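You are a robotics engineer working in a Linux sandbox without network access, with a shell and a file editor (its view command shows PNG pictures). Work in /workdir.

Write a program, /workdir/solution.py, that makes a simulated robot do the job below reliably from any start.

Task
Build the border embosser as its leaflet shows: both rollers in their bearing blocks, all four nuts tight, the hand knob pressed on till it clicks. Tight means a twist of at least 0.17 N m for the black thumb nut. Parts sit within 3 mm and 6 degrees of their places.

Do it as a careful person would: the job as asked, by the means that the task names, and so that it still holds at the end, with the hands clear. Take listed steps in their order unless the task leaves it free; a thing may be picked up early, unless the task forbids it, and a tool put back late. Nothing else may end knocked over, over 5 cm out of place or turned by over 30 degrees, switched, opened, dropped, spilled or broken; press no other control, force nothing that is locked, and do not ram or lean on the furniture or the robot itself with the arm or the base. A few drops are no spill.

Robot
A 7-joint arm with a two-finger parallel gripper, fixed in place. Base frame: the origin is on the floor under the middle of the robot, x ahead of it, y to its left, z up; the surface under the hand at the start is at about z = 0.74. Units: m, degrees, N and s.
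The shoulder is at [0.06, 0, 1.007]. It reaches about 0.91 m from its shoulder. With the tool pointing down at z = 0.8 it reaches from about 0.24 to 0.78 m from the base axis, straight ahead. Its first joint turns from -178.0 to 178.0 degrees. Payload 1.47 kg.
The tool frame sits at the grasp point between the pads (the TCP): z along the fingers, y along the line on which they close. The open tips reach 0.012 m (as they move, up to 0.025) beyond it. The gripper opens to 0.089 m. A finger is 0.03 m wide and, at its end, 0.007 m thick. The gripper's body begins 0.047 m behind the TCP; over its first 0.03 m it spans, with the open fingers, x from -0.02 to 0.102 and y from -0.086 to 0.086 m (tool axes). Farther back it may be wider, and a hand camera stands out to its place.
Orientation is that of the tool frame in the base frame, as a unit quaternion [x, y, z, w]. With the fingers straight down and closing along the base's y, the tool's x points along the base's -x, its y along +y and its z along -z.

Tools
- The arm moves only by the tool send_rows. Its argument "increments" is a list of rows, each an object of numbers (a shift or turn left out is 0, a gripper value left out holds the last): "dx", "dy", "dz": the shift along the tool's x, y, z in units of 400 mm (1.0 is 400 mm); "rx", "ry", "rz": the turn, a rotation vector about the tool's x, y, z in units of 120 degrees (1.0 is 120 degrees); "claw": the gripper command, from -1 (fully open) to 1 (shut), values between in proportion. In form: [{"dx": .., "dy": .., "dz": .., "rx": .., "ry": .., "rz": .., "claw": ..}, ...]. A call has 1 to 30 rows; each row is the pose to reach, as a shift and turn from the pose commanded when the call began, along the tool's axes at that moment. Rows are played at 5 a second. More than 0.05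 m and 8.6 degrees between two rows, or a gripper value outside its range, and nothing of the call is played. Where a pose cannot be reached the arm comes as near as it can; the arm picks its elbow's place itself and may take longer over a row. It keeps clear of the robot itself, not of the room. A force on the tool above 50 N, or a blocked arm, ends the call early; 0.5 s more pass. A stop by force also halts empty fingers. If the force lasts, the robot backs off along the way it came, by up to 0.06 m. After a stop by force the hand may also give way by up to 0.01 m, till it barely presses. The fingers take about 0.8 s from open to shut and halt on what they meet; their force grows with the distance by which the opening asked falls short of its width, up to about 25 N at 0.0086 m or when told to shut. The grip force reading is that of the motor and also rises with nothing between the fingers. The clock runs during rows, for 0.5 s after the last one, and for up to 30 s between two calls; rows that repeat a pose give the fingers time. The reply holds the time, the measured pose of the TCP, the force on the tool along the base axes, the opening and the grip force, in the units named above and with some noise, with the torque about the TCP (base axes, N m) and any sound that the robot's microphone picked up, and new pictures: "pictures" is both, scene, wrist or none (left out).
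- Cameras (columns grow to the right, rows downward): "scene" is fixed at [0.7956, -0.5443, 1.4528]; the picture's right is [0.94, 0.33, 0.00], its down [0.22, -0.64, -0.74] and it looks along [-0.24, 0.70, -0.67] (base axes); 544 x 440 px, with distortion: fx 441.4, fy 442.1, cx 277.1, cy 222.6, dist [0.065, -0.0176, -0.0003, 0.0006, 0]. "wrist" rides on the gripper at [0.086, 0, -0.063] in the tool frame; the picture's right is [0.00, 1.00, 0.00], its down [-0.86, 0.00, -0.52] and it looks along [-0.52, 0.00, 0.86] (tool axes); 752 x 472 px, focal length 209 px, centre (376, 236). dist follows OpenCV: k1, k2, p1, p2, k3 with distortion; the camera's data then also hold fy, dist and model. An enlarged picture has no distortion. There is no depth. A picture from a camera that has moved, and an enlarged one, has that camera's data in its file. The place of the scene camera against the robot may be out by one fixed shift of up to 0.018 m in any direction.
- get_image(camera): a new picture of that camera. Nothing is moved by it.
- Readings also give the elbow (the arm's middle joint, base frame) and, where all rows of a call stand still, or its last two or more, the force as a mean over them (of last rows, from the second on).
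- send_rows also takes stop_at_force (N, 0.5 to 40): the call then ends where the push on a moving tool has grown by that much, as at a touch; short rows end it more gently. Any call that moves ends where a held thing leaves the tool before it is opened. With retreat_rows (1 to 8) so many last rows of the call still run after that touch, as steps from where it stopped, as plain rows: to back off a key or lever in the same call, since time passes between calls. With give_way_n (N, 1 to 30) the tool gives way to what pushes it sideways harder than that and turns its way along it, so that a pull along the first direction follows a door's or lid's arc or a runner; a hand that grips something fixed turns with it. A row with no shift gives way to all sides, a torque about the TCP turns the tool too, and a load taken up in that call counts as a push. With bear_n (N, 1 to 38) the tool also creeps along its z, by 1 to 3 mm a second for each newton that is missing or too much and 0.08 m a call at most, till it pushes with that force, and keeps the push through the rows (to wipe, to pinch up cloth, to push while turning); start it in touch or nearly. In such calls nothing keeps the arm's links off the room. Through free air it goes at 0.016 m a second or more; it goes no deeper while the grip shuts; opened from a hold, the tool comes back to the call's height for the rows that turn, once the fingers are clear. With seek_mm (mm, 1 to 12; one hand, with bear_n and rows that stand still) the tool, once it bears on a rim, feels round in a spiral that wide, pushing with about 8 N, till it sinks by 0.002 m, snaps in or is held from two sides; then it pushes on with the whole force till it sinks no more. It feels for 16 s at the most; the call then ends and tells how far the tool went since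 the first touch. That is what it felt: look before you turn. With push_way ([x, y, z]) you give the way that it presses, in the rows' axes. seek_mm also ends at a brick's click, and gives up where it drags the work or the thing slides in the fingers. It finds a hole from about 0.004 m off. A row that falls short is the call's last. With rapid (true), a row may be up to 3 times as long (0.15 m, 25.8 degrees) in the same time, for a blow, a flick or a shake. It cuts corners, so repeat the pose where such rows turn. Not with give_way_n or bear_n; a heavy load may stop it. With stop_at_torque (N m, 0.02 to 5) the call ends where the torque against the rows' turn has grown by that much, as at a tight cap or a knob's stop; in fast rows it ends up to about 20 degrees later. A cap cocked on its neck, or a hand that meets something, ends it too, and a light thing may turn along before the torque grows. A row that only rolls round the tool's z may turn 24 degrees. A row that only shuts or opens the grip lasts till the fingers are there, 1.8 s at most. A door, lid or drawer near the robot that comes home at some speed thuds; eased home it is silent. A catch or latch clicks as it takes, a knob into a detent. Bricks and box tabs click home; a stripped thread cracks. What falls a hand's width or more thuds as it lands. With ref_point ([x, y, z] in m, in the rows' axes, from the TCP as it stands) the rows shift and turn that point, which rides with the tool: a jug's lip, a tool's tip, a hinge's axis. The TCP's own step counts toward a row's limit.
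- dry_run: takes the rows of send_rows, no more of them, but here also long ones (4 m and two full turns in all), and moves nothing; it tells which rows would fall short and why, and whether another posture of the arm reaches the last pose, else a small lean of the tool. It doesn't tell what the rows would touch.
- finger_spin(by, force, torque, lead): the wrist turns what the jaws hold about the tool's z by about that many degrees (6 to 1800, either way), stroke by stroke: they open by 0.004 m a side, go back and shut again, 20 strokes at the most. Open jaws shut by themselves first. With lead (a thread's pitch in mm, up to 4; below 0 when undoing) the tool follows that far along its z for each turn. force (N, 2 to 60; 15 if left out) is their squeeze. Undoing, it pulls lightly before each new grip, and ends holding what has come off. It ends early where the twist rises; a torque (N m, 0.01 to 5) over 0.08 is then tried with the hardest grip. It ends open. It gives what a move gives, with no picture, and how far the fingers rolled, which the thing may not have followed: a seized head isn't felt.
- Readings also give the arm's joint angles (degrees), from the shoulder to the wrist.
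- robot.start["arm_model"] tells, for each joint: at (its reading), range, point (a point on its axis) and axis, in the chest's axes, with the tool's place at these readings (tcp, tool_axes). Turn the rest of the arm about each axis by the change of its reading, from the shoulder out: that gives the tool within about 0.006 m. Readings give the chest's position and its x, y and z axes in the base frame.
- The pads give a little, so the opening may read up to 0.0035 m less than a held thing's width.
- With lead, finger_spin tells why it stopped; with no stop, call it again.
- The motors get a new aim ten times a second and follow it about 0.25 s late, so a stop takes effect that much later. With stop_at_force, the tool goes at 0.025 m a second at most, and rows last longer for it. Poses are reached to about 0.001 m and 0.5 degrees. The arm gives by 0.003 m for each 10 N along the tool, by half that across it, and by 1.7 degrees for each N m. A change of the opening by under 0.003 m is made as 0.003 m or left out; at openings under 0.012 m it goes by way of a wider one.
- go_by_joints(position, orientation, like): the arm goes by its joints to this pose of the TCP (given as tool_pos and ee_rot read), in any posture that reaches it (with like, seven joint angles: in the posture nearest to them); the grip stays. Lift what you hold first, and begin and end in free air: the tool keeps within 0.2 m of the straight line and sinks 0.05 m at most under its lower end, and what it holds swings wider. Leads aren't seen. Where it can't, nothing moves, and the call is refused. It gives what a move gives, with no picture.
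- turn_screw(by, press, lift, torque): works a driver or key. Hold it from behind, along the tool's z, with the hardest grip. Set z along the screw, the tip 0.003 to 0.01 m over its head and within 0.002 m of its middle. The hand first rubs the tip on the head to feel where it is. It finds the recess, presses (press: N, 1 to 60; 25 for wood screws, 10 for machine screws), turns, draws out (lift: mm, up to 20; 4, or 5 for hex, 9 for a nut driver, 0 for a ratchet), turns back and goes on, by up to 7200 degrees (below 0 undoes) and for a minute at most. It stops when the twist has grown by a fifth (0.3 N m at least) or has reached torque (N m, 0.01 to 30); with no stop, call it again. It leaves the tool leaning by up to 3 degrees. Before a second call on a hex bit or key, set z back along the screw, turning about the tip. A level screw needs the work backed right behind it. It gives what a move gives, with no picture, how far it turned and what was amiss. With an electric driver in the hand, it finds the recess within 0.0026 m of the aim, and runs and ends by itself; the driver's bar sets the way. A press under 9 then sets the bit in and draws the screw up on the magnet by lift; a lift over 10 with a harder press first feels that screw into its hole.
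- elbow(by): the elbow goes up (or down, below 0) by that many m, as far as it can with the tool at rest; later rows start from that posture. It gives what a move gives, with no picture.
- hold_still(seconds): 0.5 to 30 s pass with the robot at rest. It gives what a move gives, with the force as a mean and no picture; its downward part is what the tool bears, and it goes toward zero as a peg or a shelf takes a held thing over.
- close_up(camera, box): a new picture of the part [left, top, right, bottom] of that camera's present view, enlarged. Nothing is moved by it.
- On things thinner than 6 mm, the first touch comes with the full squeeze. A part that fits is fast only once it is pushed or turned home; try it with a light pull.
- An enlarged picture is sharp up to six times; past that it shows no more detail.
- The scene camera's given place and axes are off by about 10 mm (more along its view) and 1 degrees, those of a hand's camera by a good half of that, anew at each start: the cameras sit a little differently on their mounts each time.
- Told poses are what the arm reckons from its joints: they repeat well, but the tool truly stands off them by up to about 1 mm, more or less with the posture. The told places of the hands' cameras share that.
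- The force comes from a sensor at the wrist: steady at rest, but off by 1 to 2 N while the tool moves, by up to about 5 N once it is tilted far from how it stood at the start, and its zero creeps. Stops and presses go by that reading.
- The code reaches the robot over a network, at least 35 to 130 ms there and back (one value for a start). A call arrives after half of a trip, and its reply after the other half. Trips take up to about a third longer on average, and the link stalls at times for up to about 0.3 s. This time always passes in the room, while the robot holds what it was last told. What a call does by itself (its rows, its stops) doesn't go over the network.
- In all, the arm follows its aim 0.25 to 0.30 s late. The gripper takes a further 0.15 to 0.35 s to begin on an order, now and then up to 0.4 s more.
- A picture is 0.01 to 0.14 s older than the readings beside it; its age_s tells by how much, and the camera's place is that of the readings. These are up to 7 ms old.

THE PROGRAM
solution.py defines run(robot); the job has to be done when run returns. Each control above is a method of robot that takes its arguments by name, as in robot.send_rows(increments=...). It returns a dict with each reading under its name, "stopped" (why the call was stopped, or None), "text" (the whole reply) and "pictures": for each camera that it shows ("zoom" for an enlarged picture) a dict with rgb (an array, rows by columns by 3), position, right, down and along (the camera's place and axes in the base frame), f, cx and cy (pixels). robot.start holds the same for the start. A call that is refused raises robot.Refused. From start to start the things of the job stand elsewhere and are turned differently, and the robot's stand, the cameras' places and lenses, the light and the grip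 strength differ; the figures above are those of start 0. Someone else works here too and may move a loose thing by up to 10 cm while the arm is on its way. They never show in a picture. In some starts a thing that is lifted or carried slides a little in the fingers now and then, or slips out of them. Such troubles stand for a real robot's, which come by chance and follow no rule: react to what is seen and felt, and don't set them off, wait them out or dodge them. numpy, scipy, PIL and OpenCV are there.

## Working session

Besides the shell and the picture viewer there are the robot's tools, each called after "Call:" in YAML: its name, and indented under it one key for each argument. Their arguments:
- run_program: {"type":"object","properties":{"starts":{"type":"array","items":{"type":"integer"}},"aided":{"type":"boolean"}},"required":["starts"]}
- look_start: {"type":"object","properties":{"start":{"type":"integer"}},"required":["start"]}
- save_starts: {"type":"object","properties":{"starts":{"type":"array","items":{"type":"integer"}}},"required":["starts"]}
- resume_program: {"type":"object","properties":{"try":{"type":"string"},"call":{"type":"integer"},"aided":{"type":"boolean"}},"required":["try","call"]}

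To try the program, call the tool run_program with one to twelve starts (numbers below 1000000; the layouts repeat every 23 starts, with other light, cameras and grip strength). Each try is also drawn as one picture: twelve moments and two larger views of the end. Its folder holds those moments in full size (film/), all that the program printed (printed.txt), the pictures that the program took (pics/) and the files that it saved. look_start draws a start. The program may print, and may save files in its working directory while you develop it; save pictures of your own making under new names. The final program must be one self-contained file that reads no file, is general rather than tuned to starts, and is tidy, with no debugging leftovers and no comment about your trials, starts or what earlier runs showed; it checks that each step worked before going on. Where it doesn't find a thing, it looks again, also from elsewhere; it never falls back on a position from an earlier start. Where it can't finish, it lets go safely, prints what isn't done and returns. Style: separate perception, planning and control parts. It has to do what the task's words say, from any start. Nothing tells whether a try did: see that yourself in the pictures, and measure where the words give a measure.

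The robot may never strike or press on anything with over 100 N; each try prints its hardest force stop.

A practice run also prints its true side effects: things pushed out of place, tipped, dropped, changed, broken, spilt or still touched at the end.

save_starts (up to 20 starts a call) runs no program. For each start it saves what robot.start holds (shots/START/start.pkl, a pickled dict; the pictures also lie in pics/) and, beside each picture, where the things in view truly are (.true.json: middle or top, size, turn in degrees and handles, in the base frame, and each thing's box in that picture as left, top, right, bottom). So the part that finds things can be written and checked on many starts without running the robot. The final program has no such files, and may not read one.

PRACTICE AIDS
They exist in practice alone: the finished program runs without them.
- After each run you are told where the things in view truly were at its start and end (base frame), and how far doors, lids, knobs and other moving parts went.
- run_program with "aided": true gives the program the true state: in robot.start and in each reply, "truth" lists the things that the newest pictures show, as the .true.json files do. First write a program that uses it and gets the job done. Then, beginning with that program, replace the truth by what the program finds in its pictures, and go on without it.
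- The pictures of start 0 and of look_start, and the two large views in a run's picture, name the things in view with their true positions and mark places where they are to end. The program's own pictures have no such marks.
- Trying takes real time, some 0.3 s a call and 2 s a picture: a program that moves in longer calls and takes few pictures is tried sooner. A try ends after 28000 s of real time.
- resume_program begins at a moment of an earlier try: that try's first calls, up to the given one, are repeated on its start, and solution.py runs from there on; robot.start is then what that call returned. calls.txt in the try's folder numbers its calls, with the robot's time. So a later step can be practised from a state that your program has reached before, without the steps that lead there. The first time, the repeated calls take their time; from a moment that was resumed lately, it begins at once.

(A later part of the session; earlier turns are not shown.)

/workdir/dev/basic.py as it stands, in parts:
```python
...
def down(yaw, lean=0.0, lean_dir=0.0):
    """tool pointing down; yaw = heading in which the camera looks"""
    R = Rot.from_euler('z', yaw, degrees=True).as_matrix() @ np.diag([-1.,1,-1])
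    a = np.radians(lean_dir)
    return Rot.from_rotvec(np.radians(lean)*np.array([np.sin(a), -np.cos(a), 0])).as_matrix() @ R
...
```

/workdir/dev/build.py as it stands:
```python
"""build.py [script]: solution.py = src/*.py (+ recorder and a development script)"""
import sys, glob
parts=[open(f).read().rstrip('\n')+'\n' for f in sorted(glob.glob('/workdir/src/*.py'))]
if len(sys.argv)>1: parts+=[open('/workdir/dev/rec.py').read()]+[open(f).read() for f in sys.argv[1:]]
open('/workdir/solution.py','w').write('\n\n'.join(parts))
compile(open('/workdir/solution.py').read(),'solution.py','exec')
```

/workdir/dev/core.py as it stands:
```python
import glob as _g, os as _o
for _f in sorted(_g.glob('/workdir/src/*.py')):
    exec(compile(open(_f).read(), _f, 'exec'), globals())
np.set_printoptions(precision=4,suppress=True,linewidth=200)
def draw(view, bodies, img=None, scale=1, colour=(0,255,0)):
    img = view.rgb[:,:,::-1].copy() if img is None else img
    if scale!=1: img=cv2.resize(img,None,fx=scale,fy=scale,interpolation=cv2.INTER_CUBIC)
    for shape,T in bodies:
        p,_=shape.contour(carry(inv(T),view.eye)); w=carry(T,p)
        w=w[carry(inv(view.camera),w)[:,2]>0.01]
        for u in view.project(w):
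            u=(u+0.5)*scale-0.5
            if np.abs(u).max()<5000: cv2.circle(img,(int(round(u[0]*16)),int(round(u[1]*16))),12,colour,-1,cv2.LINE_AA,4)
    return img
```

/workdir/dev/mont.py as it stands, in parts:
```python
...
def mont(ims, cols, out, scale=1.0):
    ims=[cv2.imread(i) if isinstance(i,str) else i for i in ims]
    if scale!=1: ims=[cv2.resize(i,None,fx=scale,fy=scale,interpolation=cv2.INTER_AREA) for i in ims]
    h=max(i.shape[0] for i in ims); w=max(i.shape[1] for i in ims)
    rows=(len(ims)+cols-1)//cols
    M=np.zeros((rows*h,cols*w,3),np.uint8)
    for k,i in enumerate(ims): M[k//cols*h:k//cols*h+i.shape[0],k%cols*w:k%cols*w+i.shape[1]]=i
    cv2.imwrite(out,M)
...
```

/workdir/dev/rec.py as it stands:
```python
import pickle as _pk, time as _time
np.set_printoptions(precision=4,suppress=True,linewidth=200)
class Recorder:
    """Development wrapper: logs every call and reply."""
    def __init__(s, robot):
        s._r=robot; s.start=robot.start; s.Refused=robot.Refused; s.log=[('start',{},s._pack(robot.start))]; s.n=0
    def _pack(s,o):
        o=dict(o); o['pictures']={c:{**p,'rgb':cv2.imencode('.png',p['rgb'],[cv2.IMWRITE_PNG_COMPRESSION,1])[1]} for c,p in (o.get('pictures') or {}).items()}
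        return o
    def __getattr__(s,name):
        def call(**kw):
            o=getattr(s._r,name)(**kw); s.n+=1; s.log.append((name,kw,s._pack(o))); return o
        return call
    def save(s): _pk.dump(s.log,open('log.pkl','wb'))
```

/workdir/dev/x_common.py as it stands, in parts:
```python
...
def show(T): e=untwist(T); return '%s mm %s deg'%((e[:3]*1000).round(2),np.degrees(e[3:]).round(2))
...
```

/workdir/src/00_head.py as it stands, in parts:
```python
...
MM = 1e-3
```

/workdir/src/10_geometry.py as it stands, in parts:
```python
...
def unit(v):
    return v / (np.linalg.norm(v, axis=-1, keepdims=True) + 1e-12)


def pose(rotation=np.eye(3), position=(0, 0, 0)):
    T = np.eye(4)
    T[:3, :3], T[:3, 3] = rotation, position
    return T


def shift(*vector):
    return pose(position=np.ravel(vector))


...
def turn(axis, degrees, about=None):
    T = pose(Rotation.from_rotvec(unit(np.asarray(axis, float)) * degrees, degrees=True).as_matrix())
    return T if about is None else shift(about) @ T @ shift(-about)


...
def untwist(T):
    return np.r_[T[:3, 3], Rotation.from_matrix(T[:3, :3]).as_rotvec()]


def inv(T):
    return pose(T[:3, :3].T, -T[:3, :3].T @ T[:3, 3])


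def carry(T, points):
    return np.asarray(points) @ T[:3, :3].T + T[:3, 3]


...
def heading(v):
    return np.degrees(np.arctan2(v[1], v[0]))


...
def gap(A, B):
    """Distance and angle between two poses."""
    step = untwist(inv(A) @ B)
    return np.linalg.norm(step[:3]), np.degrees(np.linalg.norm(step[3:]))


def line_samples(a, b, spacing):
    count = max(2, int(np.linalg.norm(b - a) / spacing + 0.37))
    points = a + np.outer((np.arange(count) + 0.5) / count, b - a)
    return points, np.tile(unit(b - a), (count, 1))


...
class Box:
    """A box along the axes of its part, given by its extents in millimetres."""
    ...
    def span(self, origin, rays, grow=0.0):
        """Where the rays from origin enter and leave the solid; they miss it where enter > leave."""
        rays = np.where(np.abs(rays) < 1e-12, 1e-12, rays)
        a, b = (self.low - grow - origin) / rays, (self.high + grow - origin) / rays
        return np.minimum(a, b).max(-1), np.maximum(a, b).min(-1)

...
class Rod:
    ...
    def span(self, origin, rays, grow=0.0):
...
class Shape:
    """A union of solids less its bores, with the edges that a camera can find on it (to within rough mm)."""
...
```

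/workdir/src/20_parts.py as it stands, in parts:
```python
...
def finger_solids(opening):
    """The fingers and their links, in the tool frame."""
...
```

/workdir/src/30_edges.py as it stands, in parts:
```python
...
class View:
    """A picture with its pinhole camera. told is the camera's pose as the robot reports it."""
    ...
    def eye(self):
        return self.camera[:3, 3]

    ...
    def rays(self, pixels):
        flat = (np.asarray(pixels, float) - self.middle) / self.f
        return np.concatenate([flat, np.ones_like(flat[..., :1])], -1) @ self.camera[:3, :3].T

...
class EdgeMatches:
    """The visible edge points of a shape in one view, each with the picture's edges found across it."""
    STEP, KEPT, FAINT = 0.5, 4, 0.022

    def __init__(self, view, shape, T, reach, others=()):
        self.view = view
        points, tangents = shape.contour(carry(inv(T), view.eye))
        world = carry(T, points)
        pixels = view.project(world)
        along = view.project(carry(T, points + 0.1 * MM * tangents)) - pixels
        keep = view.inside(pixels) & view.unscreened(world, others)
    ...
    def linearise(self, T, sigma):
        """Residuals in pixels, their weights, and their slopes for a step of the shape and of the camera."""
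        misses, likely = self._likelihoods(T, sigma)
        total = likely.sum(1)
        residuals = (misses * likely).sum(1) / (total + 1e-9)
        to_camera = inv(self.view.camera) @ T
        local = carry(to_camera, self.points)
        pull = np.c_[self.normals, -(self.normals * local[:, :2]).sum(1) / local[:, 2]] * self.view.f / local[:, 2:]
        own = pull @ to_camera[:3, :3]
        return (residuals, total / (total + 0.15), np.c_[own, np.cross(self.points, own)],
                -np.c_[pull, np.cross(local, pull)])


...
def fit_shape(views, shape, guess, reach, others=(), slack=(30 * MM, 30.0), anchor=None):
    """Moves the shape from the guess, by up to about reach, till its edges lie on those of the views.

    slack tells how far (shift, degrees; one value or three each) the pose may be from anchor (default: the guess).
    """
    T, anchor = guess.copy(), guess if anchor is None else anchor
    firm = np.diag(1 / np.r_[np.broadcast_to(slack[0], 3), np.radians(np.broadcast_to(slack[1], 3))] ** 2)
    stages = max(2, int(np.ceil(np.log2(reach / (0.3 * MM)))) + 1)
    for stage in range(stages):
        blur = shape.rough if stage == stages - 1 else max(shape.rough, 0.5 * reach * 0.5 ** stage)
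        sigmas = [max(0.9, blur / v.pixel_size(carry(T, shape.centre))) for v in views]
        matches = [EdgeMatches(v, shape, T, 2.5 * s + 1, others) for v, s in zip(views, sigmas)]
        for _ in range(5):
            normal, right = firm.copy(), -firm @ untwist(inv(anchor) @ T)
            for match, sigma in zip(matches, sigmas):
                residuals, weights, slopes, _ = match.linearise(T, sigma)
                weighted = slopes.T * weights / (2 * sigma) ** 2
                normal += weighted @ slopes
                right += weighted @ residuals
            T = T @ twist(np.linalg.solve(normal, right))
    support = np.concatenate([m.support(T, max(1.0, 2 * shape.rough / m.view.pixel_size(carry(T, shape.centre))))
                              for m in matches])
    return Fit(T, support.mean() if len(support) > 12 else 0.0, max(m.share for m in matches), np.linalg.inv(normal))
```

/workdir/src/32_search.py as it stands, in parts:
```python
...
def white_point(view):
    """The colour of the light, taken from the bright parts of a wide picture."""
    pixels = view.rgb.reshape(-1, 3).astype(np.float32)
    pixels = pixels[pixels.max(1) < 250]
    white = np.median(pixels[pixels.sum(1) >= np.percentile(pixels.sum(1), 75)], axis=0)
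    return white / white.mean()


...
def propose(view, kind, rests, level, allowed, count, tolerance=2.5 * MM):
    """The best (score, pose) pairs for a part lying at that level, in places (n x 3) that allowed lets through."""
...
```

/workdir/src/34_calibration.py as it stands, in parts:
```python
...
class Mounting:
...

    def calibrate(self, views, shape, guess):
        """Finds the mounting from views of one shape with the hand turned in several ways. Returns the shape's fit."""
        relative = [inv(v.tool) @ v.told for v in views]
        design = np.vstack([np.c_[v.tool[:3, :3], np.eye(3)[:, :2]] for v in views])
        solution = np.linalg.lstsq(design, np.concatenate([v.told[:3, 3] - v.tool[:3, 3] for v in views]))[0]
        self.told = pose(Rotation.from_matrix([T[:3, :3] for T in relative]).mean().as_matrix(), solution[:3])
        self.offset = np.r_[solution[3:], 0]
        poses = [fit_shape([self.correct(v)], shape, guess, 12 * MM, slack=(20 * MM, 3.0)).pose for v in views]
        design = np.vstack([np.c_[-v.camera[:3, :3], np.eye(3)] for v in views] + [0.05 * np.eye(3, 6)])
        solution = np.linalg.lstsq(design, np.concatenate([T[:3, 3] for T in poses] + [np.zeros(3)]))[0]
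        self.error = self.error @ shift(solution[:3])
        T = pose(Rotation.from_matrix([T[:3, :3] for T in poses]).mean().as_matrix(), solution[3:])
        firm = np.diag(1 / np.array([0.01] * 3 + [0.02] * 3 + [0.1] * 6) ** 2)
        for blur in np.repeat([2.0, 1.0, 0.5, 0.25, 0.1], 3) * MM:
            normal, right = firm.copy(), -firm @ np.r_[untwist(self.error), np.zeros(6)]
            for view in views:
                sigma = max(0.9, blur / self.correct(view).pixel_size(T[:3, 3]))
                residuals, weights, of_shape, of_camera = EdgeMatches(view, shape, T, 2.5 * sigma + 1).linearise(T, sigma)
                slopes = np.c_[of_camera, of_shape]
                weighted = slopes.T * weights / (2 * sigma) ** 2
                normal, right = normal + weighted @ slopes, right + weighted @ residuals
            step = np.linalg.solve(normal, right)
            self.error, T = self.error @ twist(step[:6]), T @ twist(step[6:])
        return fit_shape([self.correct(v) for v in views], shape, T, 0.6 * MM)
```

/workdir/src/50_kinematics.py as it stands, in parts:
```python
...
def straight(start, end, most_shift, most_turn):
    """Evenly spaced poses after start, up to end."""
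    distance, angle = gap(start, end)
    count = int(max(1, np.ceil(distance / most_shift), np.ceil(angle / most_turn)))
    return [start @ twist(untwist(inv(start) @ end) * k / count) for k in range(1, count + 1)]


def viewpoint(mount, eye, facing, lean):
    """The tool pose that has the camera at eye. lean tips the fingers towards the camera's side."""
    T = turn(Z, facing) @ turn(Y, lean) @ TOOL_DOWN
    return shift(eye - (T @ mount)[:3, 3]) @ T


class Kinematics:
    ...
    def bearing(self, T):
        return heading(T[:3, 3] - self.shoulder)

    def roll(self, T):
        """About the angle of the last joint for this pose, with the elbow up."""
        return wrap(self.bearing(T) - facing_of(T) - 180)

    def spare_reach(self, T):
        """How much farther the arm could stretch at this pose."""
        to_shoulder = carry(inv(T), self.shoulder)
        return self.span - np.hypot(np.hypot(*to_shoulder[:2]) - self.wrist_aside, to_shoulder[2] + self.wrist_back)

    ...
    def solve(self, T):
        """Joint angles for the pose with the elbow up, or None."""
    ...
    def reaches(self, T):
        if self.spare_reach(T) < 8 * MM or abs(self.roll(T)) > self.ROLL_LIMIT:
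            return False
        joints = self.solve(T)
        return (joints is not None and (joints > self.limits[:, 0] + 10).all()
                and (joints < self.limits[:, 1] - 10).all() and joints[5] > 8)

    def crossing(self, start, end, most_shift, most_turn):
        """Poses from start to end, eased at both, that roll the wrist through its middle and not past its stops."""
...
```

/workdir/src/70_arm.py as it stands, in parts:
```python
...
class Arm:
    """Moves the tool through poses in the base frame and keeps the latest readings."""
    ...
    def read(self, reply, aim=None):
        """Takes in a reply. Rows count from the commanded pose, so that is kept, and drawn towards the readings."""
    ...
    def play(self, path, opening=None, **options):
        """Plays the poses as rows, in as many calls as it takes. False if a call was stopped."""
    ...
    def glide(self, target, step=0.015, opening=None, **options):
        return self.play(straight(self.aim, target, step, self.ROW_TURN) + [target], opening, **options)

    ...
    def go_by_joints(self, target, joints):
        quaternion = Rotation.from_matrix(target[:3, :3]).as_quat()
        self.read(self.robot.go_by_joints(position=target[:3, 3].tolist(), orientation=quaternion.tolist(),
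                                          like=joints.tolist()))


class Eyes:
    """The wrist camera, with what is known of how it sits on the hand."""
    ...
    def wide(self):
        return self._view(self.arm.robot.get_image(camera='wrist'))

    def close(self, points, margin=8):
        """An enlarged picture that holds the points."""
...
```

```bash
cd /workdir; cat >> src/34_calibration.py <<'E'


def triangulate_features(first, second):
    """Points in space for the printed detail that both views show."""
    sift = cv2.SIFT_create(contrastThreshold=0.015)
    (keys_a, codes_a), (keys_b, codes_b) = (sift.detectAndCompute(v.rgb, None) for v in (first, second))
    if min(len(keys_a), len(keys_b)) < 10:
        return np.zeros((0, 3))
    pairs = [m for m, n in cv2.BFMatcher().knnMatch(codes_a, codes_b, k=2) if m.distance < 0.8 * n.distance]
    a = unit(first.rays(np.reshape([keys_a[m.queryIdx].pt for m in pairs], (-1, 2))))
    b = unit(second.rays(np.reshape([keys_b[m.trainIdx].pt for m in pairs], (-1, 2))))
    normal, baseline = np.cross(a, b), second.eye - first.eye
    depth = (np.cross(baseline, b) * normal).sum(1) / ((normal ** 2).sum(1) + 1e-12)
    meet = (np.abs(unit(normal) @ baseline) < 4 * MM) & (depth > 0.15) & (depth < 1.0)
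    return (first.eye + a * depth[:, None])[meet]


def find_board(points, table):
    """The upright, printed board among the points, as (shape, pose), or None."""
    points = points[points[:, 2] > table + 0.025]
    if len(points) < 25:
        return None
    trios = points[np.random.default_rng(0).integers(len(points), size=(400, 3))]
    normals = unit(np.cross(trios[:, 1] - trios[:, 0], trios[:, 2] - trios[:, 0]))
    near = np.abs(np.einsum('tpk,tk->tp', points - trios[:, :1], normals)) < 5 * MM
    upright = (np.abs(normals[:, 2]) < 0.9) & (np.linalg.norm(normals, axis=1) > 0.5)
    points = points[near[(near.sum(1) * upright).argmax()]]
    if len(points) < 20:
        return None
    normal = np.linalg.svd(points - points.mean(0), full_matrices=False)[2][2]
    normal = normal * np.sign(normal[2])
    along = unit(np.cross(Z, normal))
    T = pose(np.array([along, np.cross(normal, along), normal]).T, points.mean(0))
    low, high = np.percentile(carry(inv(T), points), [1, 99], axis=0) / MM
    foot, border = (table - T[2, 3]) / T[2, 1] / MM, 35
    return Shape([Box((low[0] - border, high[0] + border), (foot, high[1] + border), (-3, 2))], spacing=50), T
E
cat > src/55_planning.py <<'E'
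# ======================================================================================
# Planning, part 2: keeping clear
# ======================================================================================
def hand_body(opening, shut=None):
    """The hand as a list of (solid, pose in the tool frame); with shut, all that it sweeps on closing that far."""
    fingers = finger_solids(opening) + ([] if shut is None else finger_solids(shut)[::4])
    return [(solid, np.eye(4)) for solid in fingers + PALM_SOLIDS + CAMERA_SOLIDS]


def bounding_box(shape):
    return Box(*np.c_[shape.low, shape.high] / MM)


@dataclass
class Obstacles:
    """Points on all that the hand has to miss, over a level floor."""
    points: np.ndarray
    floor: float
    FAR = 0.6

    def shortfall(self, body, T, margin, way=-Z):
        """How far before T the body, coming along way, would get within margin of something (0 or less: never)."""
        aside = self.points - T[:3, 3]
        near = self.points[np.linalg.norm(aside - np.outer(aside @ way, way), axis=1) < 0.3]
        short = -self.FAR
        for solid, placing in body:
            P = T @ placing
            corners = carry(P, solid.corners())
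            short = max(short, self.floor + margin - corners[:, 2].min()) if way[2] < 0 else short
            across = np.abs(way) < 0.5
            low, high = corners.min(0) - 2 * margin, corners.max(0) + 2 * margin
            points = near[((near > low) & (near < high))[:, across].all(1)]
            if len(points):
                enter, leave = solid.span(carry(inv(P), points), -P[:3, :3].T @ way, margin)
                short = max(short, -enter[enter < leave].min(initial=self.FAR))
        return short


def plan_route(kinematics, obstacles, body, start, end):
    """Poses from start to end, a row apart: up, over all that is in the way, and down."""
    across = [start] + kinematics.crossing(start, end, 0.04, 7.5)
    heights = np.array([T[2, 3] + obstacles.shortfall(body, T, 0.022) for T in across])
    heights[[0, -1]] = np.maximum(heights[[0, -1]], [start[2, 3], end[2, 3]])
    heights = np.maximum(heights, np.maximum(np.r_[heights[1:], 0], np.r_[0, heights[:-1]]))
    rows_apart = np.abs(np.subtract.outer(*[np.arange(len(across))] * 2))
    heights = (heights - 0.022 * rows_apart).max(1)
    across = [shift(0, 0, height - T[2, 3]) @ T for height, T in zip(heights, across)]
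    rise = straight(start, across[0], 0.025, 7.5) if across[0][2, 3] > start[2, 3] + MM else []
    return rise + across[1:] + straight(across[-1], end, 0.025, 7.5) + [end]
E
cat > /tmp/g1.py <<'E'
def run(robot):
    r=Recorder(robot); a=Arm(r); K=Kinematics(robot.start); eyes=Eyes(a)
    try:
        v=eyes.first; v.tool=a.pose; v.white=eyes.white; v.screens=[(Shape(finger_solids(a.opening)+PALM_SOLIDS[:1],spacing=50),a.pose)]
        B=propose(v,BASE,[0],0.746,lambda p:np.hypot(p[:,0],p[:,1])<0.9,4,4*MM)[0][1]
        a.glide(shift(0,0,max(0,1.1-a.pose[2,3]))@a.pose,0.03)
        br=K.bearing(B); out=np.array([np.cos(np.radians(br)),np.sin(np.radians(br)),0]); side=np.cross(Z,out)
        M=eyes.mounting.told
        obs=Obstacles(carry(B,BASE.shape.skin),0.746)
        def go(T):
            assert K.reaches(T),(K.spare_reach(T),K.roll(T),K.solve(T))
            ok=a.play(plan_route(K,obs,hand_body(a.opening),a.aim,T)); print('go',ok,gap(a.pose,T),a.reply['joint angles'],a.reply['time_s'])
        def mark(tag): r.log[-1][2]['tag']=tag
        views=[]
        for k,s in enumerate((0.06,-0.06)):
            T=viewpoint(M,B[:3,3]-0.06*out+s*side+0.46*Z,br+180,45)
            if k==0: a.go_by_joints(T,K.solve(T)); print('joints',gap(a.pose,T),a.reply['joint angles'],a.reply['time_s'])
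            else: go(T)
            views.append(eyes.wide()); mark('leaf')
        board=find_board(triangulate_features(*views),0.74); print('board',board and (inv(B)@board[1],board[0].low,board[0].high))
        if board: obs=Obstacles(np.vstack([obs.points,carry(board[1],board[0].skin)]),0.746)
        for x in (-0.36,-0.12,0.12,0.36):
            go(viewpoint(M,carry(B,[x,-0.14,0.36]),heading(-B[:3,1]),31))
            eyes.close(carry(B,[[x,-0.25,0],[x,0.22,0]]),0); mark('tile')
            for y in(-0.12,0.1): eyes.close(carry(B,[[x,y-0.14,0],[x,y+0.14,0]]),0); mark('half')
        cal=[]
        for roll,slant in((-105,31),(-35,12),(35,31),(105,12)):
            f=br+180+roll; sight=carry(turn(Z,f)@turn(Y,-slant+4),-Z)
            go(viewpoint(M,carry(B,[0,-0.01,0.04])-0.25*sight,f,31-slant))
            cal.append(eyes.close(carry(B,BASE.shape.corners),14)); mark('cal')
        f=eyes.mounting.calibrate(cal,BASE.shape,B); print(f.pose,f.support,untwist(eyes.mounting.error),eyes.mounting.offset,eyes.mounting.told[:3,3])
    finally: r.save()
E
cp /tmp/g1.py dev/g1.py; python3 dev/build.py dev/g1.py
```

```text
(no output)
```

Call:
run_program:
  starts: [0,2]
  aided: true

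```text
start 0: the program ran to its end; ended at 39 s after 29 calls; force stops 0; side effects: none; picture: runs/010_start0/film.png
truly, at the start (base frame, m): black bearing block middle [0.287, 0.517, 0.752], turned -88.0 degrees; black bearing block middle [0.396, 0.502, 0.758], turned -65.0 degrees; white bearing block middle [0.456, 0.456, 0.761], turned -45.0 degrees; white bearing block middle [0.363, 0.397, 0.761], turned 92.0 degrees; blue bearing block middle [0.59, 0.547, 0.748], turned 41.0 degrees; blue bearing block middle [0.468, 0.255, 0.754], turned 149.0 degrees; black rubber roller middle [0.838, 0.088, 0.761], turned -135.0 degrees; gold pattern roller middle [0.794, 0.033, 0.761], turned -136.0 degrees; silver feed plate middle [0.466, 0.133, 0.761], turned 33.0 degrees; cream bridge middle [0.304, 0.304, 0.762], turned -45.0 degrees; red spacer middle [0.665, 0.035, 0.753], turned -45.0 degrees; red spacer middle [0.725, 0.03, 0.753], turned -160.0 degrees; red spacer middle [0.685, -0.129, 0.753], turned -168.0 degrees; red spacer middle [0.772, -0.119, 0.753], turned 102.0 degrees; black thumb nut middle [0.615, -0.014, 0.753], turned -45.0 degrees; black thumb nut middle [0.73, -0.05, 0.753], turned -16.0 degrees
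truly, at the end (base frame, m): black bearing block middle [0.287, 0.517, 0.752], turned -88.0 degrees; black bearing block middle [0.396, 0.502, 0.758], turned -65.0 degrees; white bearing block middle [0.456, 0.456, 0.761], turned -45.0 degrees; white bearing block middle [0.363, 0.397, 0.761], turned 92.0 degrees; blue bearing block middle [0.59, 0.547, 0.748], turned 41.0 degrees; blue bearing block middle [0.468, 0.255, 0.754], turned 149.0 degrees; black rubber roller middle [0.838, 0.088, 0.761], turned -135.0 degrees; gold pattern roller middle [0.794, 0.033, 0.761], turned -136.0 degrees; silver feed plate middle [0.466, 0.133, 0.761], turned 33.0 degrees; cream bridge middle [0.304, 0.304, 0.762], turned -45.0 degrees; red spacer middle [0.665, 0.035, 0.753], turned -45.0 degrees; red spacer middle [0.725, 0.03, 0.753], turned -160.0 degrees; red spacer middle [0.685, -0.129, 0.753], turned -168.0 degrees; red spacer middle [0.772, -0.119, 0.753], turned 102.0 degrees; black thumb nut middle [0.615, -0.014, 0.753], turned -45.0 degrees; black thumb nut middle [0.73, -0.05, 0.753], turned -16.0 degrees
joints (np.float64(0.0003428329988171349), np.float64(0.16457803964135828)) [27.5, -16.3, 2.1, 129.9, -11.3, 22.0, 15.6] 6.2
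go True (np.float64(0.00038762095492253935), np.float64(0.416994631019114)) [31.7, -17.0, -15.1, 130.1, 1.8, 21.8, -8.5] 8.2
board (array([[ 0.9979, -0.0331,  0.0564,  0.0635],
       [ 0.0654,  0.5044, -0.861 ,  0.2396],
       [ 0.    ,  0.8629,  0.5054,  0.1585],
       [ 0.    ,  0.    ,  0.    ,  1.    ]]), array([-0.2293, -0.2072, -0.003 ]), array([0.2272, 0.1379, 0.002 ]))
go True (np.float64(0.0002796420856334416), np.float64(0.21934284520761627)) [45.5, -33.0, 21.1, 148.0, -0.7, 34.3, 23.8] 12.2
go True (np.float64(8.720444255003056e-05), np.float64(0.23665866044269587)) [41.5, -36.4, -13.9, 151.5, -1.0, 33.8, -14.5] 15.2
go True (np.float64(0.0005574753897625988), np.float64(0.36792560185868123)) [56.6, -14.3, -57.2, 125.5, 15.0, 40.6, -54.8] 18.3
go True (np.float64(0.0012784951351718242), np.float64(0.27633950999431023)) [8.8, 43.8, -52.0, 65.9, 64.2, 80.6, -85.0] 21.3
go True (np.float64(0.0005806095765793277), np.float64(0.1263307256959358)) [68.5, 51.8, -78.3, 81.9, 50.4, 86.0, 74.3] 27.2
go True (np.float64(0.0005062410794558585), np.float64(0.205839850167408)) [94.5, 44.6, -83.6, 106.3, 42.9, 55.6, 11.1] 31.1
go True (np.float64(0.00043955076079025564), np.float64(0.1628090349613265)) [58.2, 43.3, -54.8, 73.0, 34.7, 80.4, -52.0] 35.0
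go True (np.float64(0.0008172523388199284), np.float64(0.2589642029582157)) [34.7, 40.3, -34.8, 67.0, 37.3, 90.6, -126.8] 38.9
[[ 0.7112  0.703  -0.0002  0.6206]
 [-0.703   0.7112  0.0002  0.2387]
 [ 0.0003  0.      1.      0.7608]
 [ 0.      0.      0.      1.    ]] 0.6872258818090113 [-0.0014 -0.0027  0.0077  0.0022  0.0059 -0.0097] [ 0.0003 -0.0006  0.    ] [ 0.0864 -0.0001 -0.0645]

start 2: the program ran to its end; ended at 39 s after 29 calls; force stops 0; side effects: none; picture: runs/010_start2/film.png
truly, at the start (base frame, m): black bearing block middle [0.236, 0.484, 0.757], turned -25.0 degrees; black bearing block middle [0.163, 0.487, 0.752], turned 119.0 degrees; white bearing block middle [0.406, 0.457, 0.761], turned 109.0 degrees; white bearing block middle [0.298, 0.397, 0.761], turned 63.0 degrees; blue bearing block middle [0.375, 0.556, 0.752], turned -117.0 degrees; blue bearing block middle [0.378, 0.325, 0.754], turned 122.0 degrees; black rubber roller middle [0.767, 0.088, 0.761], turned -135.0 degrees; gold pattern roller middle [0.724, 0.033, 0.761], turned -136.0 degrees; silver feed plate middle [0.389, 0.143, 0.761], turned 73.0 degrees; cream bridge middle [0.233, 0.304, 0.762], turned -45.0 degrees; red spacer middle [0.722, -0.154, 0.75], turned -2.0 degrees; red spacer middle [0.627, -0.098, 0.753], turned 4.0 degrees; red spacer middle [0.608, -0.007, 0.753], turned -22.0 degrees; red spacer middle [0.669, -0.127, 0.753], turned -54.0 degrees; black thumb nut middle [0.544, -0.014, 0.753], turned -45.0 degrees; black thumb nut middle [0.651, -0.03, 0.753], turned 42.0 degrees
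truly, at the end (base frame, m): black bearing block middle [0.236, 0.484, 0.757], turned -25.0 degrees; black bearing block middle [0.163, 0.487, 0.752], turned 119.0 degrees; white bearing block middle [0.406, 0.457, 0.761], turned 109.0 degrees; white bearing block middle [0.298, 0.397, 0.761], turned 63.0 degrees; blue bearing block middle [0.378, 0.325, 0.754], turned 122.0 degrees; black rubber roller middle [0.767, 0.088, 0.761], turned -135.0 degrees; gold pattern roller middle [0.724, 0.033, 0.761], turned -136.0 degrees; silver feed plate middle [0.389, 0.143, 0.761], turned 73.0 degrees; cream bridge middle [0.233, 0.304, 0.762], turned -45.0 degrees; red spacer middle [0.722, -0.154, 0.75], turned -2.0 degrees; red spacer middle [0.627, -0.098, 0.753], turned 4.0 degrees; red spacer middle [0.608, -0.007, 0.753], turned -22.0 degrees; red spacer middle [0.669, -0.127, 0.753], turned -54.0 degrees; black thumb nut middle [0.544, -0.014, 0.753], turned -45.0 degrees; black thumb nut middle [0.651, -0.03, 0.753], turned 42.0 degrees; black thumb nut middle [0.526, -0.074, 0.751], turned -51.0 degrees
joints (np.float64(0.00023457106168401338), np.float64(0.2855737619759079)) [32.2, -33.2, 2.3, 143.4, -11.8, 25.4, 17.4] 5.9
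go True (np.float64(0.0005110421499701311), np.float64(0.3030057144481246)) [35.2, -34.6, -16.8, 143.2, -8.1, 25.8, -2.6] 7.9
board (array([[ 0.9999, -0.0058,  0.01  , -0.0076],
       [ 0.0115,  0.5062, -0.8623,  0.2384],
       [ 0.    ,  0.8624,  0.5062,  0.1718],
       [ 0.    ,  0.    ,  0.    ,  1.    ]]), array([-0.2404, -0.2228, -0.003 ]), array([0.2189, 0.1243, 0.002 ]))
go True (np.float64(0.0014581910737724937), np.float64(0.21061296723748416)) [57.1, -46.3, 23.8, 154.0, 1.5, 43.0, 31.3] 11.9
go True (np.float64(0.0008914507703597888), np.float64(0.22640425716520327)) [45.0, -57.9, -13.0, 162.0, -7.5, 44.9, -7.2] 15.0
go True (np.float64(0.0006248109607946362), np.float64(0.12839768716739036)) [52.2, -36.7, -52.4, 138.2, -9.6, 43.3, -40.1] 18.1
go True (np.float64(0.001203308719117366), np.float64(0.15440661186095156)) [107.0, -38.8, -111.1, 89.4, -10.6, 57.6, -56.5] 21.2
go True (np.float64(0.0010728165334679197), np.float64(0.3110040457527522)) [154.1, -15.8, -126.1, 105.8, -13.8, 65.7, 111.8] 27.2
go True (np.float64(0.0006569813337215802), np.float64(0.32744736657672574)) [143.8, 6.8, -113.9, 126.3, -8.4, 42.3, 45.4] 31.1
go True (np.float64(0.0006092320865329759), np.float64(0.25827537414357254)) [150.1, -33.3, -108.3, 97.9, -32.8, 73.5, -11.8] 35.0
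go True (np.float64(0.0007854274289036768), np.float64(0.3211169135761636)) [137.3, -54.4, -93.5, 93.2, -35.9, 83.4, -84.6] 38.9
[[ 0.738   0.6741 -0.0309  0.5487]
 [-0.6748  0.7376 -0.0257  0.2389]
 [ 0.0054  0.0398  0.9992  0.7624]
 [ 0.      0.      0.      1.    ]] 0.4329235001365967 [ 0.0038  0.0067  0.0059 -0.0032  0.0073 -0.0502] [0.0002 0.0007 0.    ] [ 0.0892  0.     -0.0627]
```

```bash
cd /workdir; cat > dev/logs.py <<'E'
import pickle, cv2, numpy as np
from core import *
def load(run):
    return pickle.load(open(f'/workdir/runs/{run}/log.pkl','rb'))
def pic(log,i,cam=None):
    ps=log[i][2]['pictures']; p=ps[cam] if cam else next(iter(ps.values()))
    return {**p,'rgb':cv2.imdecode(p['rgb'],1)}
def reading(log,i):
    while 'tool_pos' not in log[i][2]: i-=1
    return log[i][2]
def tool_at(log,i):
    r=reading(log,i); return pose(Rotation.from_quat(r['ee_rot']).as_matrix(),r['tool_pos'])
def view(log,i,white=None):
    r=reading(log,i); T=tool_at(log,i)
    v=View(pic(log,i,'wrist' if i==0 else None),T,[(Shape(finger_solids(r['grip_width'])+PALM_SOLIDS[:1],spacing=50),T)])
    v.white=white if white is not None else white_point(View(pic(log,0,'wrist')))
    return v
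def tagged(log,tag): return [view(log,i) for i,e in enumerate(log) if e[2].get('tag')==tag]
def show(T): e=untwist(T); return '%s mm %s deg'%((e[:3]*1000).round(2),np.degrees(e[3:]).round(2))
E
cat > /tmp/a.py <<'E'
import sys; sys.path.insert(0,'/workdir/dev')
from logs import *; from mont import mont
log=load('010_start2'); v0=view(log,0)
B=propose(v0,BASE,[0],0.746,lambda p:np.hypot(p[:,0],p[:,1])<0.9,4,4*MM)[0][1]
cal=tagged(log,'cal'); ims=[]
for v in cal:
    f=fit_shape([v],BASE.shape,B,12*MM,slack=(20*MM,3.0)); print(show(inv(B)@f.pose),f.support); ims.append(draw(v,[(BASE.shape,f.pose)],draw(v,[(BASE.shape,B)],colour=(0,0,255))))
mont(ims,2,'view/m.png')
E
python3 /tmp/a.py
```

```text
[11.71  8.77 -0.64] mm [ 1.18  0.67 -1.44] deg 0.6884215667592952
[ 5.86 16.87 13.22] mm [ 8.58 -0.78  0.11] deg 0.274338192693668
[-5.94 18.1  10.56] mm [7.15 2.53 1.71] deg 0.2977451931210417
[-7.24  7.75  3.53] mm [-0.96 -0.12 -1.14] deg 0.7501521652305111
```

View /workdir/view/m.png

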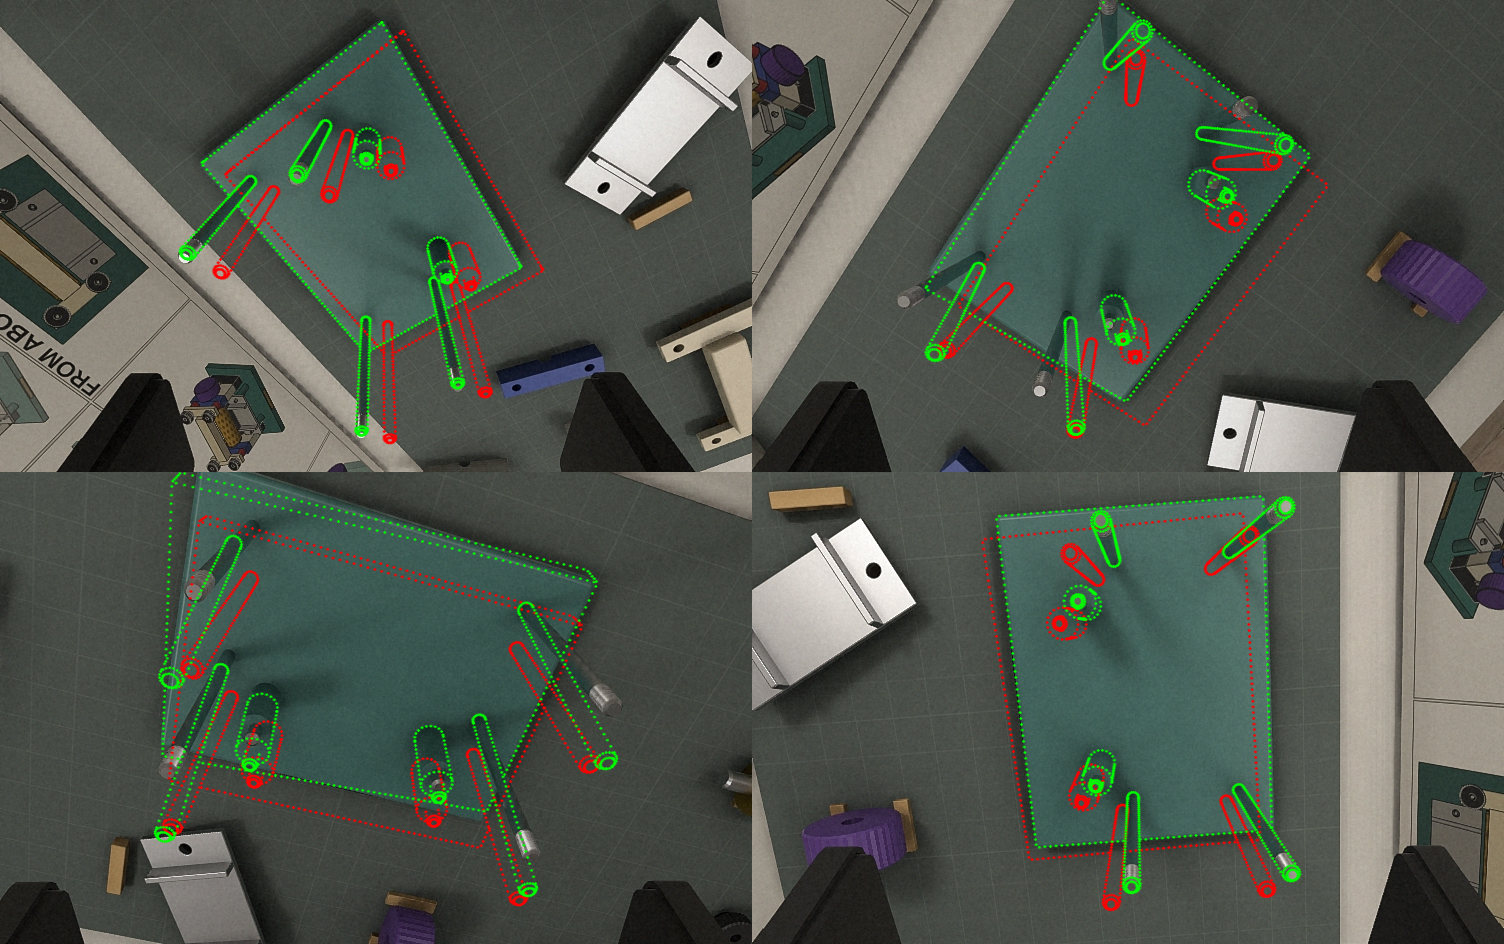

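```bash
cd /workdir; python3 - <<'E'
s=open('src/30_edges.py').read()
s=s.replace('''        """Residuals in pixels, their weights, and their slopes for a step of the shape and of the camera."""''','''        """Residuals in pixels, their weights, and their slopes for a step of the shape and of the camera.

        Neighbouring points err alike, so all of them together count as no more than INDEPENDENT.
        """''')
s=s.replace("STEP, KEPT, FAINT = 0.5, 4, 0.022","STEP, KEPT, FAINT, INDEPENDENT = 0.5, 4, 0.022, 30")
s=s.replace('''        return (residuals, total / (total + 0.15), np.c_[own, np.cross(self.points, own)],
                -np.c_[pull, np.cross(local, pull)])''','''        weights = total / (total + 0.15) / sigma ** 2 * self.INDEPENDENT / max(len(total), self.INDEPENDENT)
        return residuals, weights, np.c_[own, np.cross(self.points, own)], -np.c_[pull, np.cross(local, pull)]''')
s=s.replace("weighted = slopes.T * weights / (2 * sigma) ** 2","weighted = slopes.T * weights")
open('src/30_edges.py','w').write(s)
s=open('src/34_calibration.py').read()
s=s.replace("weighted = slopes.T * weights / (2 * sigma) ** 2","weighted = slopes.T * weights")
a=s.index('    def calibrate'); b=s.index("        firm = np.diag")
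s=s[:a]+'''    def calibrate(self, views, shape, poses):
        """Finds the mounting from views of one shape, taken with the hand turned in several ways.

        poses tell where the shape seems to be in each view. Returns its fit to all of them.
        """
        design = np.vstack([np.c_[v.tool[:3, :3], np.eye(3, 2)] for v in views])
        solution = np.linalg.lstsq(design, np.concatenate([v.told[:3, 3] - v.tool[:3, 3] for v in views]))[0]
        self.told = pose(mean_rotation([inv(v.tool) @ v.told for v in views]), solution[:3])
        self.offset = np.r_[solution[3:], 0]
        design = np.vstack([np.c_[-v.camera[:3, :3], np.eye(3)] for v in views] + [0.05 * np.eye(3, 6)])
        solution = np.linalg.lstsq(design, np.concatenate([T[:3, 3] for T in poses] + [np.zeros(3)]))[0]
        self.error, T = self.error @ shift(solution[:3]), pose(mean_rotation(poses), solution[3:])
'''+s[b:]
s=s.replace("[0.01] * 3 + [0.02] * 3 + [0.1] * 6","[0.01] * 3 + [0.015] * 3 + [0.1] * 6")
open('src/34_calibration.py','w').write(s)
s=open('src/10_geometry.py').read()
s=s.replace('''def line_samples(''','''def mean_rotation(poses):
    return Rotation.from_matrix([T[:3, :3] for T in poses]).mean().as_matrix()


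def line_samples(''',1)
open('src/10_geometry.py','w').write(s)
s=open('dev/g1.py').read()
s=s.replace("f=eyes.mounting.calibrate(cal,BASE.shape,B);","P=[fit_shape([v],BASE.shape,propose(v,BASE,[0],0.746,lambda p:np.linalg.norm(p-B[:3,3],axis=1)<0.05,1)[0][1],5*MM,slack=(0.015,1.5)).pose for v in cal]\n        f=eyes.mounting.calibrate(cal,BASE.shape,P);")
s=s.replace("ok=a.play(plan_route(K,obs,hand_body(a.opening),a.aim,T)); print(","ok=a.play(plan_route(K,obs,hand_body(a.opening),a.aim,T))\n            if abs(a.reply['joint angles'][2])>35: print('elbow',a.reply['elbow'],a.reply['joint angles']); a.read(r.elbow(by=0.3),a.aim); print('   ->',a.reply['elbow'],a.stopped)\n            print(")
s=s.replace("print('go',ok,gap(a.pose,T)","print('go',ok,np.round(gap(a.pose,T),4)")
open('dev/g1.py','w').write(s)
E
cat > /tmp/a.py <<'E'
import sys,time; sys.path.insert(0,'/workdir/dev')
from logs import *; from mont import mont
for run in ('010_start0','010_start2'):
    log=load(run); v0=view(log,0)
    B=propose(v0,BASE,[0],0.746,lambda p:np.hypot(p[:,0],p[:,1])<0.9,4,4*MM)[0][1]
    cal=tagged(log,'cal'); t=time.time()
    F=[fit_shape([v],BASE.shape,propose(v,BASE,[0],0.746,lambda p:np.linalg.norm(p-B[:3,3],axis=1)<0.05,1)[0][1],5*MM,slack=(0.015,1.5)) for v in cal]
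    for f in F: print(show(inv(B)@f.pose),f.support)
    m=Mounting(inv(v0.tool)@v0.told); f=m.calibrate(cal,BASE.shape,[f.pose for f in F]); print(show(f.pose),f.support,show(m.error),m.offset,time.time()-t)
    for v in cal: g=fit_shape([v],BASE.shape,f.pose,1*MM); print('   ',show(inv(f.pose)@g.pose),g.support)
E
python3 /tmp/a.py; python3 dev/build.py dev/g1.py
```

```text
[-2.31 -1.53  8.02] mm [0.22 0.34 1.51] deg 0.7408009401427401
[-3.75 -2.52  8.87] mm [0.02 0.17 1.53] deg 0.7207374639536643
[-2.78 -0.22  8.76] mm [-0.05 -0.    1.41] deg 0.6892823714777326
[-0.96 -1.62  8.72] mm [-0.26 -0.13  1.53] deg 0.67899435300176
[620.65 238.7  760.81] mm [ -0.02  -0.02 -44.82] deg 0.6855945451539255 [-1.22 -2.71  7.78] mm [ 0.12  0.29 -0.41] deg [ 0.0003 -0.0006  0.    ] 1.7474315166473389
    [-0.65  0.69 -0.79] mm [0.14 0.29 0.04] deg 0.7411923219789044
    [ 0.08 -0.17  0.1 ] mm [-0.06 -0.01  0.02] deg 0.7205248234143985
    [-0.04  0.09 -0.02] mm [ 0.08  0.02 -0.05] deg 0.6889455866069547
    [-0.02 -0.04  0.02] mm [-0.05 -0.01  0.02] deg 0.6789626643100164
[12.09  8.17  1.06] mm [ 0.51  0.23 -1.41] deg 0.7857092665656328
[ 7.86 19.36  4.57] mm [ 0.2   0.82 -1.22] deg 0.7825364257539481
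[-3.28 19.04  0.51] mm [-0.65  0.53 -1.44] deg 0.7438690220006119
[-7.24  7.76  3.53] mm [-0.95 -0.12 -1.14] deg 0.7501096292729912
[549.26 238.46 762.5 ] mm [ -0.08   0.21 -44.99] deg 0.7356999977092786 [ 0.35 10.69  3.98] mm [ 0.4   0.69 -0.01] deg [0.0002 0.0007 0.    ] 1.6351039409637451
    [-0.14 -0.19  0.  ] mm [-0.    0.08  0.  ] deg 0.7863744926234226
    [-0.06  0.18  0.52] mm [ 0.04 -0.04 -0.02] deg 0.7820088479685388
    [ 0.21  0.11 -0.06] mm [ 0.04 -0.08 -0.03] deg 0.7443985475525091
    [ 0.02 -0.23 -0.21] mm [-0.11  0.06  0.07] deg 0.7507766120695746
```

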